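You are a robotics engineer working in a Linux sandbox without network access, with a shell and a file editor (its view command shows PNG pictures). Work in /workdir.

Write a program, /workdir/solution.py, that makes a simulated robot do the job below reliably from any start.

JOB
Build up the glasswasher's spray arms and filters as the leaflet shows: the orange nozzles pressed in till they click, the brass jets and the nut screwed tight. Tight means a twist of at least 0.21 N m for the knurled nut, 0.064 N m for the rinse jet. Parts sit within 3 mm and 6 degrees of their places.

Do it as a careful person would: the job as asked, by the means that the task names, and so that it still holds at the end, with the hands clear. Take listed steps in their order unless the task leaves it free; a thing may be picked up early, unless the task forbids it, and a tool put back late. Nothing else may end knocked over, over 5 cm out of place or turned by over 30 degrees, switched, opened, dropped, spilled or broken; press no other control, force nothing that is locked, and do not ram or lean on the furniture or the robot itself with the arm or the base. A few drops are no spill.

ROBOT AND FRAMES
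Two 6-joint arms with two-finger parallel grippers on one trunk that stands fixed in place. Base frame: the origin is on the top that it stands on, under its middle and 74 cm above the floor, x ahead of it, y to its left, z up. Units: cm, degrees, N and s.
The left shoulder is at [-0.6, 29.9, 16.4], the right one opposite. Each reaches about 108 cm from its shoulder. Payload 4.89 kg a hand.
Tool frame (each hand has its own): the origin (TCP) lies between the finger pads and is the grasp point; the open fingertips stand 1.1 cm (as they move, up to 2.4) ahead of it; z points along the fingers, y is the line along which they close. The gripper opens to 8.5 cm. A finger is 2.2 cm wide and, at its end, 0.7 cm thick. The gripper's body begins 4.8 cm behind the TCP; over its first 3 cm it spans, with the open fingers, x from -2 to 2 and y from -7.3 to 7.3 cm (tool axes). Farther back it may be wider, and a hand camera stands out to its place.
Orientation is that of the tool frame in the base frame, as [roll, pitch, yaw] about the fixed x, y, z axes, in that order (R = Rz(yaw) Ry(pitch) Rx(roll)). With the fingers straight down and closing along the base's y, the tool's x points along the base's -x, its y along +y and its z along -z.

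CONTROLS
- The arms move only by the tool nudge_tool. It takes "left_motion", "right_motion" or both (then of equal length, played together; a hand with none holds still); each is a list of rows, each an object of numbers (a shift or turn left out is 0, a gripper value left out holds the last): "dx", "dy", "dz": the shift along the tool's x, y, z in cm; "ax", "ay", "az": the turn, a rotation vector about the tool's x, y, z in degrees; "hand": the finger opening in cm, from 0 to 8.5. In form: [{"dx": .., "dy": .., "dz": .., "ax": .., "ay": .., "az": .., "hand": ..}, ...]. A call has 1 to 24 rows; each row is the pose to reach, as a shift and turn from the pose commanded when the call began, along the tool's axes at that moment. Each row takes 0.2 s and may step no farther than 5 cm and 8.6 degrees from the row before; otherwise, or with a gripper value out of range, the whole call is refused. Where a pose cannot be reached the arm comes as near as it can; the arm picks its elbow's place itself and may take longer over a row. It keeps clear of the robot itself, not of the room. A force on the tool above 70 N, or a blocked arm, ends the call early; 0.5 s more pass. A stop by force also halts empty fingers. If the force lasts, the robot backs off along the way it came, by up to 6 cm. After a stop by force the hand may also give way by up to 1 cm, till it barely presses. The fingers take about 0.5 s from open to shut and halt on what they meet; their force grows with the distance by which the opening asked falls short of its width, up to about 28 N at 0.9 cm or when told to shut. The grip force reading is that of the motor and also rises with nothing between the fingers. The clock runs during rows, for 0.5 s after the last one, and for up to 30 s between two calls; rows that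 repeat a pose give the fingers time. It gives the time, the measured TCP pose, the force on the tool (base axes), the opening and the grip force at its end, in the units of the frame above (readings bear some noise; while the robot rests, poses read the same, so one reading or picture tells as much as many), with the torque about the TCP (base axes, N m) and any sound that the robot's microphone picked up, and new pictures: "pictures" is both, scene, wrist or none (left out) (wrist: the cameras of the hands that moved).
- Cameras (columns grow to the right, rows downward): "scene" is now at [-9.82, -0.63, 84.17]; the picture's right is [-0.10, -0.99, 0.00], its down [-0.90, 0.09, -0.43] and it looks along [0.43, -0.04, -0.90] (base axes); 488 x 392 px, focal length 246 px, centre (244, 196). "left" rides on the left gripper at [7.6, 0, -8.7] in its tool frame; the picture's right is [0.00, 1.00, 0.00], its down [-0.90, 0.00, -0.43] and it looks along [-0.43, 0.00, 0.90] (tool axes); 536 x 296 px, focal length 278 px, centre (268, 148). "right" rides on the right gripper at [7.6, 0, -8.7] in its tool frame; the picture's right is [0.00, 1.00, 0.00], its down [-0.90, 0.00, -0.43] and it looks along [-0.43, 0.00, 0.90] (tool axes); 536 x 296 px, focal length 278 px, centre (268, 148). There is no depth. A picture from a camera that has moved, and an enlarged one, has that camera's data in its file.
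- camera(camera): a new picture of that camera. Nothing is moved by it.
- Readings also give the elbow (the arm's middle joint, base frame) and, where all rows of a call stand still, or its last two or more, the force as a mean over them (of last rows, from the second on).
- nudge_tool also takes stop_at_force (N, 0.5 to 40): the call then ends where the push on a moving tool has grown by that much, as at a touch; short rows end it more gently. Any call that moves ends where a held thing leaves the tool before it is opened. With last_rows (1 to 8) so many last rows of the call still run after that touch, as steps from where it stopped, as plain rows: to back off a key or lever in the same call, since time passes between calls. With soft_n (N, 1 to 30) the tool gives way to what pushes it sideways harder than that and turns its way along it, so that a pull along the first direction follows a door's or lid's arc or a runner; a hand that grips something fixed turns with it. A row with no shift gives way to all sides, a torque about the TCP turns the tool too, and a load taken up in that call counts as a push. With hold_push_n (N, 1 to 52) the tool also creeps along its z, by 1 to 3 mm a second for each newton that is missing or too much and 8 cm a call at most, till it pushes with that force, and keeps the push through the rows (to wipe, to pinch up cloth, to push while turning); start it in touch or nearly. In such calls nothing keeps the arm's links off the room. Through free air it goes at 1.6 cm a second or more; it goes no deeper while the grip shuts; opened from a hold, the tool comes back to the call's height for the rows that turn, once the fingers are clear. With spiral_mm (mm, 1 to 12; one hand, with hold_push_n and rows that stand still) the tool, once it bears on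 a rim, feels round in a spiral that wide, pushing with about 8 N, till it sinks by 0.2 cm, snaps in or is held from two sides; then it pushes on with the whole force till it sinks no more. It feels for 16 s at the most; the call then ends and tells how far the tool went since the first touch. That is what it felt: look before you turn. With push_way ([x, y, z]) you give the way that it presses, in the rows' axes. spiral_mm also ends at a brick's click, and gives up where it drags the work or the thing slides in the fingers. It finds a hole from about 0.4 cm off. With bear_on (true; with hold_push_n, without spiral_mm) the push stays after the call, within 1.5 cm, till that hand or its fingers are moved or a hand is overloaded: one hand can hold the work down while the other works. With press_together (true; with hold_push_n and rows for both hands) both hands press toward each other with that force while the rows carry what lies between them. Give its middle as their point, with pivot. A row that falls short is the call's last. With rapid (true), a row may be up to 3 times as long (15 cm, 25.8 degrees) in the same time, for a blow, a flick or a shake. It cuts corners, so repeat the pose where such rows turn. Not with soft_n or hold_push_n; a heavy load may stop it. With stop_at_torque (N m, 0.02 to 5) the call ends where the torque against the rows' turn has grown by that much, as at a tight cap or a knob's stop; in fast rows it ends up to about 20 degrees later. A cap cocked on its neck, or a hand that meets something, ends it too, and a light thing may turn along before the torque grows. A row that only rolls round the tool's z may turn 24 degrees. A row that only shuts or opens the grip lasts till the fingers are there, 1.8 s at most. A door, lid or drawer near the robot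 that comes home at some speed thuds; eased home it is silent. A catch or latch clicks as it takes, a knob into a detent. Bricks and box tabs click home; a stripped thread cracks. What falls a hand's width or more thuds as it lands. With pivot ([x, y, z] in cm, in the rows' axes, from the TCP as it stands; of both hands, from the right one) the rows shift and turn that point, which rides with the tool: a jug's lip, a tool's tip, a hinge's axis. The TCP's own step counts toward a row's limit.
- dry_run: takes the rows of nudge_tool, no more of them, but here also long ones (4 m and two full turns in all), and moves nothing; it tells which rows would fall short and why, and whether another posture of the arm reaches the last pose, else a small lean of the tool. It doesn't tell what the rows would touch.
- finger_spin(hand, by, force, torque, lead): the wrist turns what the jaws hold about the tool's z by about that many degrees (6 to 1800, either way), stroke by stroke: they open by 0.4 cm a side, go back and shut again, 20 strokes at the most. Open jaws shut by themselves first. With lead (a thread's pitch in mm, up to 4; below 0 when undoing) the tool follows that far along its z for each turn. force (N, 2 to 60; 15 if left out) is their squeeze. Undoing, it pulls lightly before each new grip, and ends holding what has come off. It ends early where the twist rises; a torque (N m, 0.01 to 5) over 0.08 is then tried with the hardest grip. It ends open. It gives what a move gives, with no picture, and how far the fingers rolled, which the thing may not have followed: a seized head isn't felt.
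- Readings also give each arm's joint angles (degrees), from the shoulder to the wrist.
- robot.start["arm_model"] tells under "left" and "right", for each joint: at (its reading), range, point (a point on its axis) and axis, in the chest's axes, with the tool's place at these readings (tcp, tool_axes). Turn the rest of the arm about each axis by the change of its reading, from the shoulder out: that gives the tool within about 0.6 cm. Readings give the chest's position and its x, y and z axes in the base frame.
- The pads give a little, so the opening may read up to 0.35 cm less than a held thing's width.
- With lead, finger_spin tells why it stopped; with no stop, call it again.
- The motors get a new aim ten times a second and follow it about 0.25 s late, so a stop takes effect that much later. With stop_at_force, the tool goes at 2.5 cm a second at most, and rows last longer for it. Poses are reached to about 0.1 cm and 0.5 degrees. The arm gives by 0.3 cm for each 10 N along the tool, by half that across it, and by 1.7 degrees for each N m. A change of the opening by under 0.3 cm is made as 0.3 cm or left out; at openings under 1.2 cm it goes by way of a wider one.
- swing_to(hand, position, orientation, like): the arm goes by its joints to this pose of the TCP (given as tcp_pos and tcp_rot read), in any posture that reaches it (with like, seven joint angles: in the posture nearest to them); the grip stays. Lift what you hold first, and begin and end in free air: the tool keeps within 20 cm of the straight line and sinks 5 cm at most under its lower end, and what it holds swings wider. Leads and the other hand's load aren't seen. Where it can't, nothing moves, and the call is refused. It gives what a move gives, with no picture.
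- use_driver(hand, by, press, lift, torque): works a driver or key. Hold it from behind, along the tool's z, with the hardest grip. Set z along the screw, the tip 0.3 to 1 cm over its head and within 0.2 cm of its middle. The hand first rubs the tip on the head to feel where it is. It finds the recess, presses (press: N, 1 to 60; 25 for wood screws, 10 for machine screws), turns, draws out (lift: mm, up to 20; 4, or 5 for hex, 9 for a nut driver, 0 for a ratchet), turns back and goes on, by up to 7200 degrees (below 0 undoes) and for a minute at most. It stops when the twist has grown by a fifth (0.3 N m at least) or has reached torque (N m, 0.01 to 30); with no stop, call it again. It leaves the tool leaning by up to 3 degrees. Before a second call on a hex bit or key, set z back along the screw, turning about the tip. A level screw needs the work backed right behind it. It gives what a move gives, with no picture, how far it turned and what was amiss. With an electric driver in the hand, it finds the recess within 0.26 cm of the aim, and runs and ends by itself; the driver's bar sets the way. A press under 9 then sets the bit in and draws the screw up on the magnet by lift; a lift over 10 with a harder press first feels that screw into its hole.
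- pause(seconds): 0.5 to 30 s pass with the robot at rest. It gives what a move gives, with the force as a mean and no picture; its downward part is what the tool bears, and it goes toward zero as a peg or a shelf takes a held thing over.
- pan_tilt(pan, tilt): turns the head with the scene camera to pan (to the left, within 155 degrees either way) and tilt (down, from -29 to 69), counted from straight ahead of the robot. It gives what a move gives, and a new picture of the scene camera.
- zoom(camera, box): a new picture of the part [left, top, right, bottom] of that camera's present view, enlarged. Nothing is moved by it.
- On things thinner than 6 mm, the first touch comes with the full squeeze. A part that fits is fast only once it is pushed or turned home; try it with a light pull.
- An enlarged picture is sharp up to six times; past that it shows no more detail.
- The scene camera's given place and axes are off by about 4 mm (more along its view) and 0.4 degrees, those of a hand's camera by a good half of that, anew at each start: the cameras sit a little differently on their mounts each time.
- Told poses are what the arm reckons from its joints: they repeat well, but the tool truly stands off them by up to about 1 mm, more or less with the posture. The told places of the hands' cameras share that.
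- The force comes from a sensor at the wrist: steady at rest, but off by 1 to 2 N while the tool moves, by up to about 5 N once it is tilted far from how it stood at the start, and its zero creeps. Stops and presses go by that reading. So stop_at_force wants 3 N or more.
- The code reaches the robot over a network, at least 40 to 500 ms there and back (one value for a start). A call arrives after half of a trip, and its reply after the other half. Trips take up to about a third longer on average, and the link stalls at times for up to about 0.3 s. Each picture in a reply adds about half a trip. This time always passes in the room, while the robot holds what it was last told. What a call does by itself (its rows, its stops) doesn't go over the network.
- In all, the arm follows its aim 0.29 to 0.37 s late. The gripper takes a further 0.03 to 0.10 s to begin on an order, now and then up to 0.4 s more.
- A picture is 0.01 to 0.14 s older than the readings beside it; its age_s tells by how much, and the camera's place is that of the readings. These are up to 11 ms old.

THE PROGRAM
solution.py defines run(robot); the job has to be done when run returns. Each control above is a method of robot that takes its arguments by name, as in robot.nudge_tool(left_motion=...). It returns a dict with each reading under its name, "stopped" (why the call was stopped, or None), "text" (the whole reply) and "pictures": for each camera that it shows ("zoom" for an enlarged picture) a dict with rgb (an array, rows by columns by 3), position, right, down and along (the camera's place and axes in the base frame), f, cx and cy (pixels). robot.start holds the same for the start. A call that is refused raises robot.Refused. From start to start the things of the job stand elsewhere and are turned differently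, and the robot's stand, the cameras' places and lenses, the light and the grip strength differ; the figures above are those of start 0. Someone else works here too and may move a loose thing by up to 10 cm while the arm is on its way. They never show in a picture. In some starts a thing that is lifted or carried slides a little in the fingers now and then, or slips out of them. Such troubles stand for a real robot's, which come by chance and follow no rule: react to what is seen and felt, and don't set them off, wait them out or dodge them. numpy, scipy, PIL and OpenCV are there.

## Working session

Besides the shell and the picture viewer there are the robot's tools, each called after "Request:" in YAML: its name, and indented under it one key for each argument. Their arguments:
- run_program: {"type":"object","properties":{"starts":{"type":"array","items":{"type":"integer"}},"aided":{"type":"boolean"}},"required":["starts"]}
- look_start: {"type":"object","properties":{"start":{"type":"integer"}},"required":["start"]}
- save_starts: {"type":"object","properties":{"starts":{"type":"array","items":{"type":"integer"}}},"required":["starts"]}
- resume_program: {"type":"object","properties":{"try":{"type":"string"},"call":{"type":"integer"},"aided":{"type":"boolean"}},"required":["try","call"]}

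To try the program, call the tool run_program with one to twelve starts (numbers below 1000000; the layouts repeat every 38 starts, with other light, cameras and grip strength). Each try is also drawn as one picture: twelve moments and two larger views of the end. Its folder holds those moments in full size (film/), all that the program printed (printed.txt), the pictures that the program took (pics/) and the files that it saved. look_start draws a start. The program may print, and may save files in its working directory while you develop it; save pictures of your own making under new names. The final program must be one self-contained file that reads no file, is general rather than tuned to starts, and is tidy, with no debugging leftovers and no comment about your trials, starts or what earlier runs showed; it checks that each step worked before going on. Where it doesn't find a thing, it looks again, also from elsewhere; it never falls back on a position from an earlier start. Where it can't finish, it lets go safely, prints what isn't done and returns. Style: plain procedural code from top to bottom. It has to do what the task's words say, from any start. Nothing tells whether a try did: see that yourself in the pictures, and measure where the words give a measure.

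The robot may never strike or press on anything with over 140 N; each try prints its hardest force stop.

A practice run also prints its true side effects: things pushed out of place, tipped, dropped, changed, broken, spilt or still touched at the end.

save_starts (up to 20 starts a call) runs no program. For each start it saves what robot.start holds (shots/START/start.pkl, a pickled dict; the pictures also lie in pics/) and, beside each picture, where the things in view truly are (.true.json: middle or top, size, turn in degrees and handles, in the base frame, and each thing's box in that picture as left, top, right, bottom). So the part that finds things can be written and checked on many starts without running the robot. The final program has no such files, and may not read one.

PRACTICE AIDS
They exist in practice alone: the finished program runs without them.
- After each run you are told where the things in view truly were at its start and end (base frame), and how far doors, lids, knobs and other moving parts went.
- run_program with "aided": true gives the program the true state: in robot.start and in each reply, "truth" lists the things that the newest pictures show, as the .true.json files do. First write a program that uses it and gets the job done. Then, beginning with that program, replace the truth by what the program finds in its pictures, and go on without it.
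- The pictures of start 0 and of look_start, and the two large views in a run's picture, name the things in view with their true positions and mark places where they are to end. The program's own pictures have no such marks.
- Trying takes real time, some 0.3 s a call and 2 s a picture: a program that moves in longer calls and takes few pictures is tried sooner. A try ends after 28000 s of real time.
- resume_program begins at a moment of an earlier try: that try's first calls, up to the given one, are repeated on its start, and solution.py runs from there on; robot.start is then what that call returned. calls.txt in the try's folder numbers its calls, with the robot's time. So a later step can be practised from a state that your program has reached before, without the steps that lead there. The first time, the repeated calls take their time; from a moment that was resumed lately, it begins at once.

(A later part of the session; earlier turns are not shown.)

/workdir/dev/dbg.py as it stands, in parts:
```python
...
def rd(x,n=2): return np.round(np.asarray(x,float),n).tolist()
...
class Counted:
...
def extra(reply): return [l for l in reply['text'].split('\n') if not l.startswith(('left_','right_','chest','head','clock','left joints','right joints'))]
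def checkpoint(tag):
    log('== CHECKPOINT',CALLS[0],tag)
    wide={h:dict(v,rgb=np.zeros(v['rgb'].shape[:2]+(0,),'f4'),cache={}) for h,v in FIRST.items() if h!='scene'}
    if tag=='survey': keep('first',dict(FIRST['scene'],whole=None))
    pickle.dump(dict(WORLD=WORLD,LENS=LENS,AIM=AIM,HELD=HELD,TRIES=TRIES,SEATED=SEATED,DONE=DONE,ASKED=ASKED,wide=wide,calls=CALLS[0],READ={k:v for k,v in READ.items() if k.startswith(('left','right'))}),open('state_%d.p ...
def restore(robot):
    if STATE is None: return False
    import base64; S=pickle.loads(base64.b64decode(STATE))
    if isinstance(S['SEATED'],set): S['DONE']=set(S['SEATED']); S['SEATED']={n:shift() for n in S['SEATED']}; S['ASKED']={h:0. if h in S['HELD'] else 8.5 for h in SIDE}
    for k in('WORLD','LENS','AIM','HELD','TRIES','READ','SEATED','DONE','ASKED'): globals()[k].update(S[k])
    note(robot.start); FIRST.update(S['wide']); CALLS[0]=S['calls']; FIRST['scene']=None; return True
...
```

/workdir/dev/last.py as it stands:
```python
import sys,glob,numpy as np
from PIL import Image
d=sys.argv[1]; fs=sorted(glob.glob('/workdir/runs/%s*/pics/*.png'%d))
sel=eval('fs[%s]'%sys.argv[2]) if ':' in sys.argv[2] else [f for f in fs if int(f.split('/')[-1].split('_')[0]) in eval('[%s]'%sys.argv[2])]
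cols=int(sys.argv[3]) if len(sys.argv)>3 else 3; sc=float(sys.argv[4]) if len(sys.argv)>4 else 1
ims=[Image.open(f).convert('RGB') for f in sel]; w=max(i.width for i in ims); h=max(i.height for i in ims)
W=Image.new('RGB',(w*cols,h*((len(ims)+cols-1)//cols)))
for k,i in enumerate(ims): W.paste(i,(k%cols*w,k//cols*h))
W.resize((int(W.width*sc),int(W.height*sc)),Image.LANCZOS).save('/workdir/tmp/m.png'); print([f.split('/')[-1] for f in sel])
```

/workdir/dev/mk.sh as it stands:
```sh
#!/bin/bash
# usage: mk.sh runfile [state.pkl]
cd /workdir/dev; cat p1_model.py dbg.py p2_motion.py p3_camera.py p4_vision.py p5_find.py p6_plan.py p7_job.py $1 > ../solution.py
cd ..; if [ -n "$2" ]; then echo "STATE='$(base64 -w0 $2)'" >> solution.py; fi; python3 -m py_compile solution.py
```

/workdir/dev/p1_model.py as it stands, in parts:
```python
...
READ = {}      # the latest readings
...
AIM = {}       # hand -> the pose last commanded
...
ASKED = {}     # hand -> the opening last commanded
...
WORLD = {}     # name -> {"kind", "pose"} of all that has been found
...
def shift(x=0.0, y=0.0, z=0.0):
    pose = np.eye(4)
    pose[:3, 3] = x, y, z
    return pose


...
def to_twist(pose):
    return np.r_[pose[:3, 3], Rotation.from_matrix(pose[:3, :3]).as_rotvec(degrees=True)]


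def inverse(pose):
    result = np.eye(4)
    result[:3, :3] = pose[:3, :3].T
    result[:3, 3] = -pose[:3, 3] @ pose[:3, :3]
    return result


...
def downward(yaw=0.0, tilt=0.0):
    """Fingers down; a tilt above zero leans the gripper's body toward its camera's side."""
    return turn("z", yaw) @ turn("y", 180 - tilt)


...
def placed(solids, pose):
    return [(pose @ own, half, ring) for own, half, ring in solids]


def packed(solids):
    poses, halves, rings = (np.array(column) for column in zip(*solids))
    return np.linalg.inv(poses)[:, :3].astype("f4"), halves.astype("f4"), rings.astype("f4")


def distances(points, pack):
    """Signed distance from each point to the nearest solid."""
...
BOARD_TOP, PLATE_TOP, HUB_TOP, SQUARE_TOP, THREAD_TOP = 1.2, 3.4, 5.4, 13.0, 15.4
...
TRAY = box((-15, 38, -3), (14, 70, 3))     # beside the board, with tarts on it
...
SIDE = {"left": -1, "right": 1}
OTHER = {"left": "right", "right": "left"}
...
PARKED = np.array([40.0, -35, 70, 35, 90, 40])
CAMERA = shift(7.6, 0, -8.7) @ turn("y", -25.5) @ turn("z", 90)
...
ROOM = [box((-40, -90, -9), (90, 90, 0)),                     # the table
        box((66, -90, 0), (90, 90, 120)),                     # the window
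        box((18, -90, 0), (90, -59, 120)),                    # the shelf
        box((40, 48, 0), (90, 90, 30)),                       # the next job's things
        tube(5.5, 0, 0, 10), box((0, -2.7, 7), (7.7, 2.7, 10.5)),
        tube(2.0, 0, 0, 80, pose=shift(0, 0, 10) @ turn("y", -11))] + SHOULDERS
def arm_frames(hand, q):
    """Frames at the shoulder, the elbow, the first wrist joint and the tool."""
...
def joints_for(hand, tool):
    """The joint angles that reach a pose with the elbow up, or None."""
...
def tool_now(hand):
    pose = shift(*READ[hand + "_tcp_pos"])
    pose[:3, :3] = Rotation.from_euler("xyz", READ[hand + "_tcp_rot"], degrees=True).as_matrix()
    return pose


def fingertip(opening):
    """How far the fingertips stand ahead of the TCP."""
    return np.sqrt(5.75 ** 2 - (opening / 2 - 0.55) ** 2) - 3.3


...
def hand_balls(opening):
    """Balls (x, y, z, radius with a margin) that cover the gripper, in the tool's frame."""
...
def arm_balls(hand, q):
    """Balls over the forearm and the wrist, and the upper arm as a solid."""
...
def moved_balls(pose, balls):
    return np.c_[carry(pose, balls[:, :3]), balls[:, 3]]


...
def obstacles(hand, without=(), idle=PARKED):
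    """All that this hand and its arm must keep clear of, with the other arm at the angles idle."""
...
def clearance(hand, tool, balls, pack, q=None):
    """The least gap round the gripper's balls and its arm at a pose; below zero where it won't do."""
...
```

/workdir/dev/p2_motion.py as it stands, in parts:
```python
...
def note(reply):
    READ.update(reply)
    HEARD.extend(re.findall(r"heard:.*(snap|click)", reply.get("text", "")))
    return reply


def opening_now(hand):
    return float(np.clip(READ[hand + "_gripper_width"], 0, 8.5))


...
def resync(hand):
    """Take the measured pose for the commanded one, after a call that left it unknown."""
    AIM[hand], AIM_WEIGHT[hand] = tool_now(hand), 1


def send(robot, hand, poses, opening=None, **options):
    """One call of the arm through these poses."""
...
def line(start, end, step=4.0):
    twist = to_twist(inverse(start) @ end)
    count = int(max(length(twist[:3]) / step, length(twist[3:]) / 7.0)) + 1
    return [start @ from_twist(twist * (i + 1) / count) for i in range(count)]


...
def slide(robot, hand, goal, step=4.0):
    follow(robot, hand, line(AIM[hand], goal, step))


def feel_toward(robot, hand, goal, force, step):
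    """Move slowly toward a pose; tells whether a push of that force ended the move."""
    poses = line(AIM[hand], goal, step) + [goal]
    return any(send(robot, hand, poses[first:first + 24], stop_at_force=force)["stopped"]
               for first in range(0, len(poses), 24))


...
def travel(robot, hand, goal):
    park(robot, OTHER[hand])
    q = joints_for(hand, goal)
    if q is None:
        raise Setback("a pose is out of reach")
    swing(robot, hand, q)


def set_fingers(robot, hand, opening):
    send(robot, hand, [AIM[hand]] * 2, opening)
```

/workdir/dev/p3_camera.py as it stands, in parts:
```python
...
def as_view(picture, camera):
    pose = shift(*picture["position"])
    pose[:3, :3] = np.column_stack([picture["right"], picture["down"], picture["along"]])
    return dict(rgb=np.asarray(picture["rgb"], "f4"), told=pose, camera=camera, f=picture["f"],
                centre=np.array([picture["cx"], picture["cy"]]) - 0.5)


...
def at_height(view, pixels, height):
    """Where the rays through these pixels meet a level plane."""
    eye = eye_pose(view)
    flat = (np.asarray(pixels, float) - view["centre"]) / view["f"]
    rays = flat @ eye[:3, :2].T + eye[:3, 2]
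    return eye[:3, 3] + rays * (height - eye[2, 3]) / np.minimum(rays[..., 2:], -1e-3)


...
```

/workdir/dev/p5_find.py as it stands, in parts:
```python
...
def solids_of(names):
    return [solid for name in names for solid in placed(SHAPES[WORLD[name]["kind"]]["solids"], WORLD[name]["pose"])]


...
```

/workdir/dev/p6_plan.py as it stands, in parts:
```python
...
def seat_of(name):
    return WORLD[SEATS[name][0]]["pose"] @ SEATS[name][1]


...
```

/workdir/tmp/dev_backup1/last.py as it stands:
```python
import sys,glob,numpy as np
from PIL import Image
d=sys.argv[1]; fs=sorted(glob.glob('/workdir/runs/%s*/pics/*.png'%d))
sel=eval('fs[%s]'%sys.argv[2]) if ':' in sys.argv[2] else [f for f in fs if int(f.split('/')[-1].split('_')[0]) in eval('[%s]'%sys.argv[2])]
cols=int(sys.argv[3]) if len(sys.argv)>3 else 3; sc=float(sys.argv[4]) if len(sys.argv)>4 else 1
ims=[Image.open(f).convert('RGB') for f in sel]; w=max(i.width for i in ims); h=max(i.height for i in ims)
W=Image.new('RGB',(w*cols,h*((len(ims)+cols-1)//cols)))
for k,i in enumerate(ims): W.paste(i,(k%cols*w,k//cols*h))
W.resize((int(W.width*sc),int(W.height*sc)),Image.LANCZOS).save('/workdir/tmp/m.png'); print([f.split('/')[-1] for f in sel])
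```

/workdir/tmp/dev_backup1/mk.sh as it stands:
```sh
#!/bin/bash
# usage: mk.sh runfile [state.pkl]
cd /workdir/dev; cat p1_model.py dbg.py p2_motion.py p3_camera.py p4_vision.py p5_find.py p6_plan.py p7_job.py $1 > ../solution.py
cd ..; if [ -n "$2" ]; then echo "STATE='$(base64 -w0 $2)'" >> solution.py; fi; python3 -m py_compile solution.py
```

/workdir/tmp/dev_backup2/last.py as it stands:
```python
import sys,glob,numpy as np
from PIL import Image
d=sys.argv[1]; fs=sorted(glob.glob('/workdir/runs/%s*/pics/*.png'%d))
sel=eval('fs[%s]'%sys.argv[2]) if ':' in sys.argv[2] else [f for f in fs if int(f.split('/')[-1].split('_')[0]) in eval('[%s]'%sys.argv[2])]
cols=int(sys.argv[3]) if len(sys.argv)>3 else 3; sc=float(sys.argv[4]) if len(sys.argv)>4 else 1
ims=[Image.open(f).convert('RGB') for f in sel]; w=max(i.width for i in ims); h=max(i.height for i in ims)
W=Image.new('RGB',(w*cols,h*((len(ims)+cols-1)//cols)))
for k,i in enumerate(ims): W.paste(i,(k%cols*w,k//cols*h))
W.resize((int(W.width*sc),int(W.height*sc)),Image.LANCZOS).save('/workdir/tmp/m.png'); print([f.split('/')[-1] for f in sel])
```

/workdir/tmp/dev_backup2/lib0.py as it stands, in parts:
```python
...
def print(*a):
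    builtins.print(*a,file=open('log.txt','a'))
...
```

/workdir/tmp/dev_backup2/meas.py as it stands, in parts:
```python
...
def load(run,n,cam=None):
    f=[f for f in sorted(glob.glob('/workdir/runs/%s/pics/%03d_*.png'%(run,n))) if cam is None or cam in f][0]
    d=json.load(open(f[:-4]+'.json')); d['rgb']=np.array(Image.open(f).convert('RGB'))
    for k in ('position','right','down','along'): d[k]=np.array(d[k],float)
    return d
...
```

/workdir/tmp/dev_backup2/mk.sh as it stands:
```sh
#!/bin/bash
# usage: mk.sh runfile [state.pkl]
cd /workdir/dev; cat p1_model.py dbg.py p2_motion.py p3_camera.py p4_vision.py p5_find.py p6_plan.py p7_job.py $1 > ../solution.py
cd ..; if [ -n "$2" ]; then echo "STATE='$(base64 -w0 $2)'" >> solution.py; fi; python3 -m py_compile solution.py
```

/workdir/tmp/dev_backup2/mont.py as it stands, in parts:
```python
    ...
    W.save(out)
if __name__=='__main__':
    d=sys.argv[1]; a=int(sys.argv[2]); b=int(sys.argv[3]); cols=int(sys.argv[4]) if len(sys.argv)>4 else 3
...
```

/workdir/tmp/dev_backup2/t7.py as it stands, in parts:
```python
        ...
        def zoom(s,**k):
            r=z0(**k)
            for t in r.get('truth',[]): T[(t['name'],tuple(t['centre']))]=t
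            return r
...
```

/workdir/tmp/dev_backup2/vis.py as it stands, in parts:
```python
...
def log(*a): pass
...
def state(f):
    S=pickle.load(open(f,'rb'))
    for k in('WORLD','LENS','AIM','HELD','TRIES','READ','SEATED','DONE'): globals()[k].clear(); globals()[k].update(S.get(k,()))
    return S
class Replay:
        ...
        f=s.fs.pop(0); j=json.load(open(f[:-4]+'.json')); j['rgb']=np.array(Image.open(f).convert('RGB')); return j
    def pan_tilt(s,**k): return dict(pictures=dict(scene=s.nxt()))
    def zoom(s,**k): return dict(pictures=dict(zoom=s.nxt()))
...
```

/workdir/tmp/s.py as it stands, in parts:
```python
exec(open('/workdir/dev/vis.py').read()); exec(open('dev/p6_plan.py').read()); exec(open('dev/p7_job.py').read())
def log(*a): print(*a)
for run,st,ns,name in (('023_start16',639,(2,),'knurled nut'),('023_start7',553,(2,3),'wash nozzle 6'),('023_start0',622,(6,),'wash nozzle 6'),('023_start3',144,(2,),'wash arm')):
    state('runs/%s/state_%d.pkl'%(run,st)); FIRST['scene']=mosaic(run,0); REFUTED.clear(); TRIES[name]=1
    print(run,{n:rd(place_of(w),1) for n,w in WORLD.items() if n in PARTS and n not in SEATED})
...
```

```bash
cd /workdir; cat > tmp/h.py <<'EOF'
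exec(open('/workdir/dev/vis.py').read()); exec(open('dev/p6_plan.py').read()); exec(open('dev/p7_job.py').read())
def zooms(run):
    calls=[l.split() for l in open('runs/%s/calls.txt'%run)]; T=[float(c[1]) for c in calls if c[3] in('zoom','pan_tilt')]
    fs=sorted([f for f in glob.glob('runs/%s/pics/*.json'%run) if 'true' not in f and not f.split('/')[-1].startswith('000')],key=lambda f:int(f.split('/')[-1].split('_')[0]))
    assert len(T)==len(fs),(len(T),len(fs)); return np.array(T),fs
def tool_at(run,t):
    T,fs=zooms(run); i=np.flatnonzero(T<=t+.6)[-1]; j=json.load(open(fs[i])); j['rgb']=np.zeros((2,2,3)); return as_view(j,'x')['told']@inverse(CAMERA),fs[i]
def state_at(run,t):
    c=[(float(re.match(r'\[(\d+)',l).group(1)),int(l.split()[3])) for l in open('runs/%s/log.txt'%run) if 'CHECKPOINT' in l]
    return state('runs/%s/state_%d.pkl'%(run,[n for tt,n in c if tt<=t][-1]))
def report(hand,tool,op):
    q=joints_for(hand,tool); arm,upper=arm_balls(hand,q); hb=hand_balls(op); g=moved_balls(tool,hb); F=arm_frames(hand,q)
    S={n:solids_of([n]) for n in WORLD}; S.update({'room%d'%i:[s] for i,s in enumerate(ROOM)}); S['oarm']=arm_balls(OTHER[hand],PARKED)[1]; S['tray']=placed([TRAY],WORLD['board']['pose'])
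    out=[]
    for n,s in S.items():
        for tag,B in (('arm',arm),('hand',g)):
            d=distances(B[:,:3],packed(s))-B[:,3]; i=d.argmin(); out.append((round(float(d[i]),1),n,tag,int(i) if tag=='arm' else rd(hb[i],1)))
    print('  q',rd(q,0),'tcp',rd(tool[:3,3],1),'z',rd(tool[:3,2]),'x',rd(tool[:3,0]),'elbow',rd(F[1][:3,3],1),'wrist',rd(F[2][:3,3],1)); print('    ',[o for o in sorted(out,key=lambda o:o[0]) if o[2]=='arm'][:3],[o for o in sorted(out,key=lambda o:o[0]) if o[2]=='hand' and o[3][3]>1][:3])
if __name__=='__main__':
  for run,t in (('030_start0',1210),('030_start0',1257),('030_start3',556),('030_start3',1114),('030_start16',1615)):
    state_at(run,t); tool,f=tool_at(run,t); print(run,t,f); report('right',tool@shift(z=4.5),2.8)
  for run,t,d in (('030_start11',2498,2.4),('030_start18',1017,2.5)):
    state_at(run,t); tool,f=tool_at(run,t); print(run,t,f); report('right',shift(z=-d)@tool,1.7)
EOF
python3 tmp/h.py
```

```text
030_start0 1210 runs/030_start0/pics/542_zoom.json
  q [62.0, 33.0, 111.0, 173.0, 84.0, -11.0] tcp [23.6, 24.2, 4.5] z [0.13, 0.48, -0.87] x [-0.23, -0.84, -0.5] elbow [16.9, -21.9, 52.2] wrist [28.0, -1.4, 20.6]
     [(0.6, 'plate', 'arm', 6), (4.8, 'wash nozzle 1', 'arm', 6), (5.3, 'wash nozzle 3', 'arm', 6)] [(1.0, 'filter cup', 'hand', [7.9, 0.0, -10.3, 3.0]), (2.1, 'plate', 'hand', [7.9, 0.0, -10.3, 3.0]), (2.1, 'fine sieve', 'hand', [7.9, 0.0, -10.3, 3.0])]
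030_start0 1257 runs/030_start0/pics/567_zoom.json
  q [62.0, 33.0, 111.0, 173.0, 84.0, -11.0] tcp [23.6, 24.3, 4.5] z [0.13, 0.48, -0.87] x [-0.23, -0.84, -0.5] elbow [16.9, -21.8, 52.2] wrist [28.0, -1.3, 20.7]
     [(0.5, 'plate', 'arm', 6), (4.8, 'wash nozzle 1', 'arm', 6), (5.3, 'wash nozzle 3', 'arm', 6)] [(1.1, 'filter cup', 'hand', [7.9, 0.0, -10.3, 3.0]), (2.1, 'fine sieve', 'hand', [7.9, 0.0, -10.3, 3.0]), (2.2, 'plate', 'hand', [7.9, 0.0, -10.3, 3.0])]
030_start3 556 runs/030_start3/pics/287_zoom.json
  q [66.0, 21.0, 116.0, 137.0, 90.0, 66.0] tcp [15.0, 10.9, 3.1] z [-0.0, -0.0, -1.0] x [-1.0, 0.0, 0.0] elbow [12.2, -28.1, 56.1] wrist [23.1, -3.7, 27.3]
     [(5.6, 'room6', 'arm', 8), (9.9, 'plate', 'arm', 6), (11.2, 'overflow pipe', 'arm', 6)] [(5.3, 'room4', 'hand', [7.9, 0.0, -10.3, 3.0]), (5.6, 'room5', 'hand', [0.0, -5.3, -5.6, 2.2]), (6.9, 'filter cup', 'hand', [-4.1, -0.6, -9.8, 2.2])]
030_start3 1114 runs/030_start3/pics/547_zoom.json
  q [64.0, 17.0, 122.0, 139.0, 90.0, 64.0] tcp [14.9, 7.3, 3.1] z [0.0, -0.0, -1.0] x [-1.0, 0.0, -0.0] elbow [11.5, -30.6, 57.0] wrist [22.7, -7.4, 27.4]
     [(5.7, 'room6', 'arm', 8), (10.4, 'overflow pipe', 'arm', 6), (11.4, 'room5', 'arm', 8)] [(2.5, 'room5', 'hand', [7.9, 0.0, -10.3, 3.0]), (2.8, 'room4', 'hand', [7.9, 0.0, -10.3, 3.0]), (5.6, 'room6', 'hand', [7.9, 0.0, -10.3, 3.0])]
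030_start16 1615 runs/030_start16/pics/751_zoom.json
  q [58.0, 12.0, 125.0, 129.0, 85.0, -152.0] tcp [14.8, 1.6, 3.5] z [-0.15, -0.09, -0.98] x [0.85, 0.49, -0.17] elbow [10.8, -34.2, 57.9] wrist [24.7, -11.7, 28.9]
     [(9.3, 'room6', 'arm', 8), (10.3, 'rinse arm', 'arm', 9), (11.5, 'overflow pipe', 'arm', 6)] [(0.6, 'rinse arm', 'hand', [0.0, 0.0, -12.0, 4.4]), (3.7, 'room5', 'hand', [-4.1, -0.6, -9.8, 2.2]), (3.8, 'filter cup', 'hand', [7.9, 0.0, -10.3, 3.0])]
030_start11 2498 runs/030_start11/pics/1010_zoom.json
  q [58.0, 32.0, 104.0, 156.0, 89.0, -2.0] tcp [29.9, 22.4, 4.6] z [0.17, 0.3, -0.94] x [-0.47, -0.81, -0.34] elbow [18.0, -22.8, 52.4] wrist [32.2, 0.1, 23.9]
     [(1.4, 'knurled nut', 'arm', 6), (2.0, 'plate', 'arm', 6), (3.3, 'thrust washer', 'arm', 6)] [(2.1, 'filter cup', 'hand', [7.9, 0.0, -10.3, 3.0]), (2.4, 'fine sieve', 'hand', [7.9, 0.0, -10.3, 3.0]), (2.8, 'wash arm', 'hand', [0.0, -5.2, -5.6, 2.2])]
030_start18 1017 runs/030_start18/pics/444_zoom.json
  q [70.0, 47.0, 99.0, 194.0, 109.0, 17.0] tcp [27.1, 31.6, 4.3] z [0.54, 0.54, -0.64] x [-0.45, -0.45, -0.77] elbow [16.7, -12.7, 45.3] wrist [24.2, 7.6, 12.6]
     [(0.9, 'filter cup', 'arm', 6), (1.2, 'fine sieve', 'arm', 6), (2.6, 'plate', 'arm', 6)] [(1.4, 'wash nozzle 5', 'hand', [0.0, -2.2, -2.7, 2.0]), (1.8, 'wash nozzle 4', 'hand', [7.9, 0.0, -10.3, 3.0]), (2.2, 'rinse arm', 'hand', [0.0, -2.2, -2.7, 2.0])]
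```

```bash
cd /workdir; python3 dev/last.py 030_start3 285,286,287,547 2
```

```text
['287_zoom.png', '547_zoom.png']
```

View /workdir/tmp/m.png

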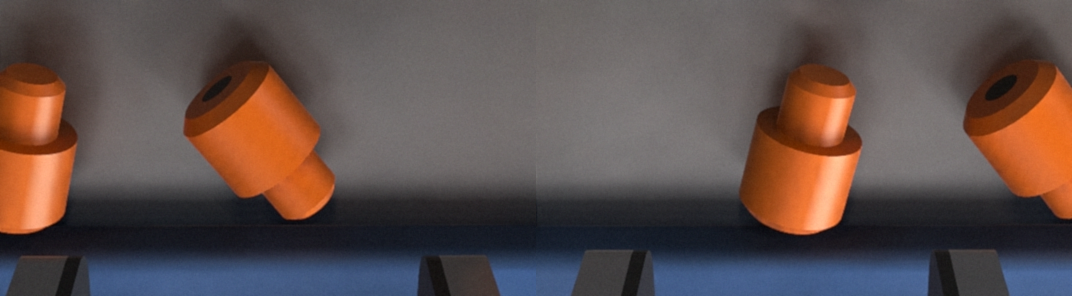

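```bash
cd /workdir; cat > tmp/h2.py <<'EOF'
__name__='x'; exec(open('tmp/h.py').read())
state_at('030_start3',1114); print(rd(to_twist(WORLD['board']['pose'])))
T=json.load(open('runs/009_start3/truth.json')); print([t for t in T if 'board' in t['name']][0])
v=pic('030_start3',547,'right')
for y in (190,226,260): print(y,[rd(at_height(v,(268,y),h)) for h in (0,1.0,1.2)])
for s in (0,3,7,11,16,18):
    state_at('030_start%d'%s,500); T=json.load(open(glob.glob('runs/0%s_start%d/truth.json'%('09' if s<10 else '10',s))[0])); print(s,rd(to_twist(WORLD['board']['pose'])),[t for t in T if 'board' in t['name']][0]['centre'])
EOF
python3 tmp/h2.py
```

```text
[30.64, 1.07, -0.01, 0.0, 0.0, 0.23]
{'name': 'blue parts board', 'centre': [30.5, 1.0, 1.4], 'size': [72.0, 28.0, 2.8], 'yaw': -90.0, 'tilt': 0, 'foot_top_z': [0.0, 2.8]}
190 [[16.05, 7.47, 0.0], [15.53, 7.47, 1.0], [15.43, 7.47, 1.2]]
226 [[16.7, 7.47, 0.0], [16.14, 7.47, 1.0], [16.03, 7.47, 1.2]]
260 [[17.34, 7.47, 0.0], [16.74, 7.47, 1.0], [16.62, 7.47, 1.2]]
0 [30.54, 1.04, -0.01, 0.0, 0.0, -0.03] [30.5, 1.0, 1.4]
3 [30.64, 1.07, -0.01, 0.0, 0.0, 0.23] [30.5, 1.0, 1.4]Traceback (most recent call last):
  File "/workdir/tmp/h2.py", line 7, in <module>
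    state_at('030_start%d'%s,500); T=json.load(open(glob.glob('runs/0%s_start%d/truth.json'%('09' if s<10 else '10',s))[0])); print(s,rd(to_twist(WORLD['board']['pose'])),[t for t in T if 'board' in t['name']][0]['centre'])
                                                                                                                                                                           ~~~~~~~~~~~~~~~~~~~~~~~~~~~~~~~~~~~~~~^^^
IndexError: list index out of range
```

```bash
cd /workdir; awk '$2>553 && $2<563' runs/030_start3/calls.txt; cat > dev/t9.py <<'EOF'
def run(robot):
    note(robot.start); hand='right'; resync(hand); ASKED[hand]=opening_now(hand); log(rd(tool_now(hand)[:3,3]),opening_now(hand))
    A=AIM[hand]
    for d in (2.5,3.5,4,4.4,4.7,5):
        r=send(robot,hand,line(AIM[hand],A@shift(z=d),.25),stop_at_force=5); log(d,rd(tool_now(hand)[:3,3]),READ['right_wrist_force'],READ['right_wrist_torque'],r['stopped'],extra(r))
        if r['stopped']: break
    robot.camera(camera='right'); robot.camera(camera='scene'); robot.zoom(camera='scene',box=[140,190,300,320])
EOF
dev/mk.sh t9.py
```

```text
247 555.5 s nudge_tool
248 555.9 s zoom
249 557.4 s nudge_tool
250 560.4 s nudge_tool
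```

Request:
resume_program:
  try: "030_start3"
  call: 248
  aided: true

```text
start 3: the program ran to its end; ended at 566 s after 9 calls; force stops 0; side effects: wa nozzle is still touched; picture: runs/031_start3/film.png
truly, at the start (base frame, cm): sump plate middle [33.3, 1.0, 8.9], turned -90.0 degrees; filter cup middle [39.6, -36.8, 2.5], turned 121.0 degrees; fine sieve middle [39.5, -22.5, 3.3], turned -90.0 degrees; overflow pipe middle [39.5, -16.8, 5.7], turned -90.0 degrees; bearing ring middle [26.0, -31.6, 1.7], turned 53.0 degrees; wash arm middle [30.5, 21.5, 2.4], turned 0.0 degrees; spacer sleeve middle [49.4, -24.4, 1.1], turned -36.0 degrees; rinse arm middle [31.3, 31.8, 2.2], turned 155.0 degrees; thrust washer middle [37.0, -30.0, 1.7], turned 9.0 degrees; spray arm leaflet middle [56.4, 1.0, 13.3], turned -90.0 degrees; blue parts board middle [30.5, 1.0, 1.4], turned -90.0 degrees
truly, at the end (base frame, cm): sump plate middle [33.3, 1.0, 8.9], turned -90.0 degrees; filter cup middle [28.2, 10.5, 4.9], turned -77.0 degrees; overflow pipe middle [26.7, -10.5, 7.5], turned -76.0 degrees; wash arm middle [33.3, 1.0, 8.8], turned -90.0 degrees; spacer sleeve middle [49.4, -24.4, 1.1], turned -36.0 degrees; rinse arm middle [31.3, 31.8, 2.2], turned 155.0 degrees; knurled nut middle [19.2, -32.8, 2.2], turned 129.0 degrees; wash nozzle middle [14.8, 7.4, 0.8], turned 77.0 degrees; wash nozzle middle [10.7, 15.2, 0.8], turned -120.0 degrees; wash nozzle middle [10.7, 0.7, 0.8], turned -33.0 degrees; wash nozzle middle [14.9, 11.0, 0.8], turned 38.0 degrees; rinse jet middle [12.0, -17.6, 1.0], turned 175.0 degrees; rinse jet middle [22.5, -23.4, 2.2], turned -177.0 degrees; rinse jet middle [11.3, -9.1, 1.0], turned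 8.0 degrees; blue parts board middle [30.5, 1.0, 1.4], turned -90.0 degrees; tart middle [21.6, 43.3, 1.4], turned 147.0 degrees
truly, parts that move: pizza box inner wall turns from 90 (shut) to 0 (open) degrees: 0 at the start, 0 to 0 on the way, 0 at the end; pizza box wall top turns from 90 (shut) to 0 (open) degrees: 0 at the start, 0 to 0 on the way, 0 at the end
```

```bash
cd /workdir; cut -c1-260 runs/031_start3/log.txt; ls runs/031_start3/pics; python3 dev/last.py 031_start3 -3: 3
```

```text
[556] [14.92, 10.87, 7.69] 3.63
[559] 2.5 [14.93, 10.98, 5.17] [0.0, -0.2, -0.2] [0.03, 0.0, 0.0] None []
[561] 3.5 [14.95, 10.96, 4.21] [-0.2, -0.1, -0.3] [0.01, -0.02, -0.03] None []
[562] 4 [14.94, 10.99, 3.68] [0.0, -0.4, -0.1] [0.06, 0.0, -0.01] None []
[563] 4.4 [14.95, 10.97, 3.35] [0.1, 0.1, 0.1] [-0.02, 0.0, 0.01] None []
[564] 4.7 [14.95, 10.97, 3.06] [0.3, 0.3, 1.3] [0.0, 0.02, 0.02] None []
[566] 5 [15.0, 11.06, 3.0] [0.5, 0.6, 1.5] [-0.01, 0.02, 0.0] stopped in row 2 (right hand): the force on the tool changed by as much as was asked; the commanded pose now lies on the row's line, as far along as the tool got ["stopped in row 2 (right hand): the
289_zoom.json
289_zoom.png
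296_right.json
296_right.png
297_scene.json
297_scene.png
298_zoom.json
298_zoom.png
['296_right.png', '297_scene.png', '298_zoom.png']
```

View /workdir/tmp/m.png

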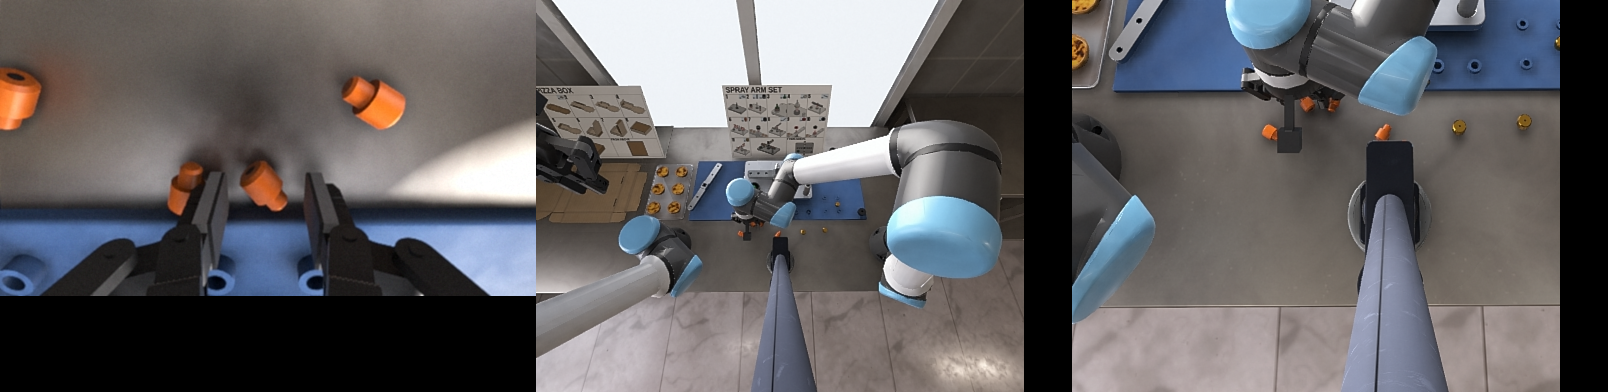

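```bash
cd /workdir; grep -m1 CHECKPOINT runs/030_start0/log.txt; cat > dev/t9.py <<'EOF'
def run(robot):
    robot=Counted(robot); restore(robot); hand='right'; P=WORLD['plate']['pose']
    for op in (2.8,5.6):
        set_fingers(robot,hand,op); w=opening_now(hand)
        for tag,yaw,base,ds in (('y',0,w/2,(.55,.8,1.0,1.2,1.4,1.6,1.9,2.3)),('x',90,0,(1.0,1.2,1.35,1.5,1.8))):
            out=[]
            for i,d in enumerate(ds):
                top=P@shift(-1,-14-base-d,PLATE_TOP)@downward(yaw)@shift(z=-fingertip(w))
                (slide if i else travel)(robot,hand,shift(z=1)@top)
                hit=feel_toward(robot,hand,shift(z=-3.0)@top,3,.15)
                e=(tool_now(hand)-top)[:3,3]; out.append('%.2f:%.2f%s'%(d-e[1],-e[2],'' if hit else '+'))
                slide(robot,hand,shift(z=1)@top,1)
            log(op,tag,*out)
    set_fingers(robot,hand,2.0); out=[]
    for x,y in ((2.2,0),(2.8,0),(3.5,0),(4.3,0),(5,0),(6,0),(7.5,0),(9,0),(10,0),(11,0),(3.3,2.5),(4.3,2.5),(7.5,2.2),(-2.8,0),(-3.5,0),(-4.3,0),(-5.2,0),(-6.2,0),(2.8,4.5)):
        top=P@shift(z=THREAD_TOP)@downward(90)@shift(-x,-y,0)
        if out: slide(robot,hand,shift(z=4)@top)
        else: travel(robot,hand,shift(z=4)@top)
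        slide(robot,hand,shift(z=-2)@top,2)
        hit=feel_toward(robot,hand,shift(z=-10.3)@top,3,.3); out.append('(%.1f,%.1f):%.1f%s'%(x,y,(top-tool_now(hand))[2,3],'' if hit else '+'))
        slide(robot,hand,shift(z=4)@top)
    log(*out)
EOF
dev/mk.sh t9.py runs/030_start0/state_52.pkl
```

```text
[110] == CHECKPOINT 52 survey
```

```bash
cd /workdir; sed -i 's/shift(z=-10.3)/shift(z=-9.3)/' dev/t9.py; dev/mk.sh t9.py runs/030_start0/state_52.pkl
```

```text
(no output)
```

Request:
resume_program:
  try: "030_start0"
  call: 52
  aided: true

```text
start 0: the program ran to its end; ended at 584 s after 184 calls; force stops 0; side effects: none; picture: runs/032_start0/film.png
truly, at the start (base frame, cm): sump plate middle [30.9, 2.5, 8.9], turned -90.0 degrees; overflow pipe middle [41.7, -17.8, 5.7], turned -95.0 degrees; bearing ring middle [27.7, -29.2, 1.7], turned -12.0 degrees; wash arm middle [27.6, 20.1, 2.4], turned 179.0 degrees; spacer sleeve middle [37.0, -37.4, 1.1], turned -79.0 degrees; rinse arm middle [40.1, 31.5, 2.2], turned 5.0 degrees; thrust washer middle [53.2, -29.4, 0.5], turned 111.0 degrees; knurled nut middle [16.9, -18.7, 2.2], turned 53.0 degrees; wash nozzle middle [19.4, 26.7, 2.0], turned 1.0 degrees; spray arm leaflet middle [56.4, 1.0, 13.3], turned -90.0 degrees; blue parts board middle [30.5, 1.0, 1.4], turned -90.0 degrees
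truly, at the end (base frame, cm): sump plate middle [30.9, 2.5, 8.9], turned -90.0 degrees; filter cup middle [19.6, -36.7, 2.6], turned 87.0 degrees; fine sieve middle [26.0, -40.0, 2.1], turned 5.0 degrees; overflow pipe middle [41.7, -17.8, 5.7], turned -95.0 degrees; bearing ring middle [27.7, -29.2, 1.7], turned -12.0 degrees; wash arm middle [27.6, 20.1, 2.4], turned 179.0 degrees; spacer sleeve middle [37.0, -37.4, 1.1], turned -79.0 degrees; rinse arm middle [40.1, 31.5, 2.2], turned 5.0 degrees; thrust washer middle [53.2, -29.4, 0.5], turned 111.0 degrees; knurled nut middle [16.9, -18.7, 2.2], turned 53.0 degrees; wash nozzle middle [15.3, -3.0, 0.8], turned 36.0 degrees; wash nozzle middle [19.4, 26.8, 2.0], turned 82.0 degrees; wash nozzle middle [9.6, 3.2, 0.8], turned 7.0 degrees; wash nozzle middle [10.2, 15.8, 0.8], turned -56.0 degrees; rinse jet middle [24.9, -14.2, 2.2], turned 141.0 degrees; rinse jet middle [15.1, -9.3, 0.9], turned -88.0 degrees
```

```bash
cd /workdir; cut -c1-460 runs/032_start0/log.txt
```

```text
[185] 2.8 y 0.52:0.04 0.76:0.60 0.98:0.63 1.22:0.80 1.39:2.93+ 1.60:2.97+ 1.87:2.95+ 2.33:2.94+
[237] 2.8 x 1.02:0.02 1.20:2.99+ 1.33:2.97+ 1.47:2.99+ 1.75:2.96+
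[309] 5.6 y 0.53:0.04 0.82:0.61 1.02:0.63 1.25:0.81 1.41:2.97+ 1.57:3.01+ 1.89:2.98+ 2.28:2.96+
[360] 5.6 x 1.06:0.03 1.22:3.01+ 1.31:3.01+ 1.48:2.97+ 1.79:2.96+
[584] (2.2,0.0):7.6 (2.8,0.0):7.6 (3.5,0.0):9.3+ (4.3,0.0):9.3+ (5.0,0.0):9.3+ (6.0,0.0):9.3+ (7.5,0.0):8.8 (9.0,0.0):8.5 (10.0,0.0):9.3+ (11.0,0.0):9.3+ (3.3,2.5):9.3+ (4.3,2.5):9.3+ (7.5,2.2):9.3+ (-2.8,0.0):7.6 (-3.5,0.0):8.4 (-4.3,0.0):8.4 (-5.2,0.0):8.4 (-6.2,0.0):9.3+ (2.8,4.5):9.3+
```

```bash
cd /workdir; grep -A200 "CHECKPOINT.*rinse jet 4" runs/030_start16/log.txt | grep -v "survey\|send" | cut -c1-130 | head -64; cat > tmp/h2.py <<'EOF'
__name__='x'; exec(open('tmp/h.py').read())
state_at('030_start3',3000); name='rinse arm'
for end in (9,-9,8.15):
  for hand in SIDE:
    for yaw in (0,180):
        tool=seat_of(name)@shift(end,0,.3)@downward(yaw)@shift(z=-fingertip(2.4)); pack=obstacles(hand,without=[name])
        print(end,hand,yaw,rd([clearance(hand,tool,hand_balls(o),pack) for o in (2.4,4)]))
EOF
python3 tmp/h2.py
```

```text
[2261] == CHECKPOINT 891 rinse jet 4
[2276] refit plate [0.031, 0.136, 0.0] [-0.0, -0.0, 0.08] 0.87
[2276] refit wash arm [-0.048, 0.05, -0.013] [-0.05, -0.3, -1.05] 0.84
[2276] refit rinse arm [-0.102, -0.081, -0.005] [0.08, -0.06, -0.97] 0.71
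[2291] SETBACK review there is no room over the rinse arm
[2311] refit plate [0.001, -0.002, -0.0] [-0.0, -0.0, 0.02] 0.88
[2311] refit wash arm [-0.057, 0.014, -0.006] [-0.04, 0.06, 1.24] 0.88
[2311] refit rinse arm [-0.098, 0.032, -0.035] [0.11, -0.06, 1.58] 0.83
[2336] refit plate [-0.006, 0.005, 0.0] [0.0, -0.0, 0.03] 0.88
[2336] refit wash arm [-0.011, 0.009, 0.0] [-0.01, -0.03, 0.06] 0.86
[2336] refit rinse arm [-0.077, -0.063, -0.014] [0.11, -0.32, 0.11] 0.72
[2362] refit plate [0.01, -0.008, -0.0] [0.0, -0.0, 0.06] 0.89
[2362] refit wash arm [-0.042, 0.016, 0.004] [-0.04, -0.11, 0.22] 0.87
[2362] refit rinse arm [-0.079, -0.074, -0.025] [0.1, -0.39, 0.87] 0.76
[2369] in place? overflow pipe [-0.11, -0.06, 0.01, 0.17, -0.17, 0.0] 0.95
[2369] in place? filter cup [-0.02, 0.0, -0.0, -0.24, -0.08, 0.0] 0.45
[2369] in place? fine sieve [-0.03, 0.02, 0.01, -0.1, 0.0, -0.0] 0.18
[2369] in place? wash arm [-0.13, 0.07, -0.01, -0.35, -0.81, -0.19] 0.82
[2369] in place? rinse arm [-0.11, -0.06, -0.0, 0.2, -0.15, 0.12] 0.88
[2369] in place? knurled nut [-0.05, -0.08, 0.01, 0.7, -0.42, 0.0] 0.85
[2369] in place? wash nozzle 1 [0.03, 0.07, 0.01, -0.07, 0.02, -0.0] 0.94
[2369] in place? wash nozzle 2 [0.0, 0.0, 0.0, 0.0, 0.0, 0.0] 0.0
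[2369] in place? wash nozzle 3 [0.03, 0.08, 0.03, -0.24, 0.19, -0.0] 1.0
[2369] in place? wash nozzle 4 [0.0, 0.0, 0.0, 0.0, 0.0, 0.0] 0.0
[2369] in place? wash nozzle 5 [-0.06, 0.08, 0.01, -0.26, -0.07, 0.0] 1.0
[2369] in place? wash nozzle 6 [0.04, 0.08, 0.02, 0.02, -0.03, 0.0] 0.68
[2369] in place? rinse jet 1 [-0.05, 0.08, 0.03, -0.2, 0.35, -0.0] 0.25
[2369] in place? rinse jet 2 [-0.04, 0.0, 0.0, 0.01, -0.03, -0.0] 0.31
[2369] in place? rinse jet 3 [-0.07, -0.1, 0.01, 0.47, 0.17, 0.0] 0.95
[2369] in place? rinse jet 4 [-0.07, -0.01, 0.02, 0.54, -0.17, -0.0] 0.9
[2379] in place? filter cup [-0.02, -0.01, 0.0, -0.03, -0.11, -0.0] 0.34
[2379] in place? fine sieve [-0.03, 0.01, -0.0, 0.14, -0.11, -0.0] 0.33
[2379] in place? wash nozzle 2 [0.0, 0.0, 0.0, 0.0, 0.0, 0.0] 0.0
[2379] in place? wash nozzle 4 [-0.05, 0.06, -0.02, 0.07, -0.03, -0.0] 0.72
[2379] in place? rinse jet 1 [-0.09, -0.03, 0.01, 0.34, -0.38, -0.0] 0.86
[2379] in place? rinse jet 2 [-0.02, 0.0, -0.0, 0.03, -0.09, 0.0] 0.9
[2394] located filter cup [28.01, 10.52, 4.95] 0.38 0.85
[2394] == CHECKPOINT 974 filter cup
[2403] located fine sieve [26.93, 11.25, 7.15] 175.24 0.31
[2403] SETBACK fine sieve the fine sieve is not where it was
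[2424] located fine sieve [28.05, 10.53, 5.58] 0.17 0.8
[2440] located fine sieve [28.07, 10.62, 5.55] 0.79 0.88
[2440] == CHECKPOINT 998 fine sieve
[2448] located wash nozzle 2 [33.18, 5.55, 9.52] 0.26 0.99
[2457] again [-0.06, 0.02, -0.0, -0.0, -0.0, 0.0] 0.96
[2473]   pressed 1.2 [0.08, 0.07, -0.09] [-0.5, -0.8, 26.6] 0
[2474]   press home True True -0.06
[2476] == CHECKPOINT 1018 wash nozzle 2
[2484] refit plate [-0.012, 0.005, 0.0] [-0.0, -0.0, 0.02] 0.9
[2484] refit wash arm [-0.03, 0.088, -0.012] [-0.08, -0.43, -0.85] 0.86
[2484] refit rinse arm [-0.099, -0.004, -0.034] [0.1, -0.12, -0.55] 0.82
[2510] refit plate [-0.001, 0.008, 0.0] [-0.0, -0.0, 0.04] 0.89
[2510] refit wash arm [-0.014, 0.024, -0.01] [-0.04, -0.12, 0.28] 0.85
[2510] refit rinse arm [-0.05, -0.092, -0.028] [0.1, -0.46, 0.5] 0.72
[2517] in place? overflow pipe [-0.1, -0.07, 0.0, 0.27, -0.1, -0.0] 0.94
[2517] in place? filter cup [0.03, -0.03, -0.01, -0.12, -0.05, 0.0] 0.47
[2517] in place? fine sieve [0.13, -0.32, -0.08, 1.23, 0.35, -0.0] 0.27
[2517] in place? wash arm [0.09, 0.02, 0.02, -0.19, 0.07, 0.05] 0.84
[2517] in place? rinse arm [-0.07, -0.1, -0.02, 0.3, -0.36, 0.14] 0.87
[2517] in place? knurled nut [-0.01, -0.12, -0.01, 0.58, -0.42, -0.0] 0.84
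[2517] in place? wash nozzle 1 [0.01, 0.04, 0.01, -0.16, -0.07, -0.0] 0.92
[2517] in place? wash nozzle 2 [0.0, 0.0, 0.0, 0.0, 0.0, 0.0] 0.0
[2517] in place? wash nozzle 3 [0.04, 0.05, 0.01, -0.07, 0.05, -0.0] 0.99
[2517] in place? wash nozzle 4 [0.0, 0.0, 0.0, 0.0, 0.0, 0.0] 0.0
9 left 0 [-0.12, 0.63]
9 left 180 [-0.12, 0.63]
9 right 0 [-0.12, 0.63]
9 right 180 [-0.12, 0.63]
-9 left 0 [-0.12, 0.63]
-9 left 180 [-0.12, 0.63]
-9 right 0 [-0.12, 0.63]
-9 right 180 [-0.12, 0.63]
8.15 left 0 [0.51, 1.03]
8.15 left 180 [0.51, 1.03]
8.15 right 0 [0.51, 1.03]
8.15 right 180 [0.51, 1.03]
```

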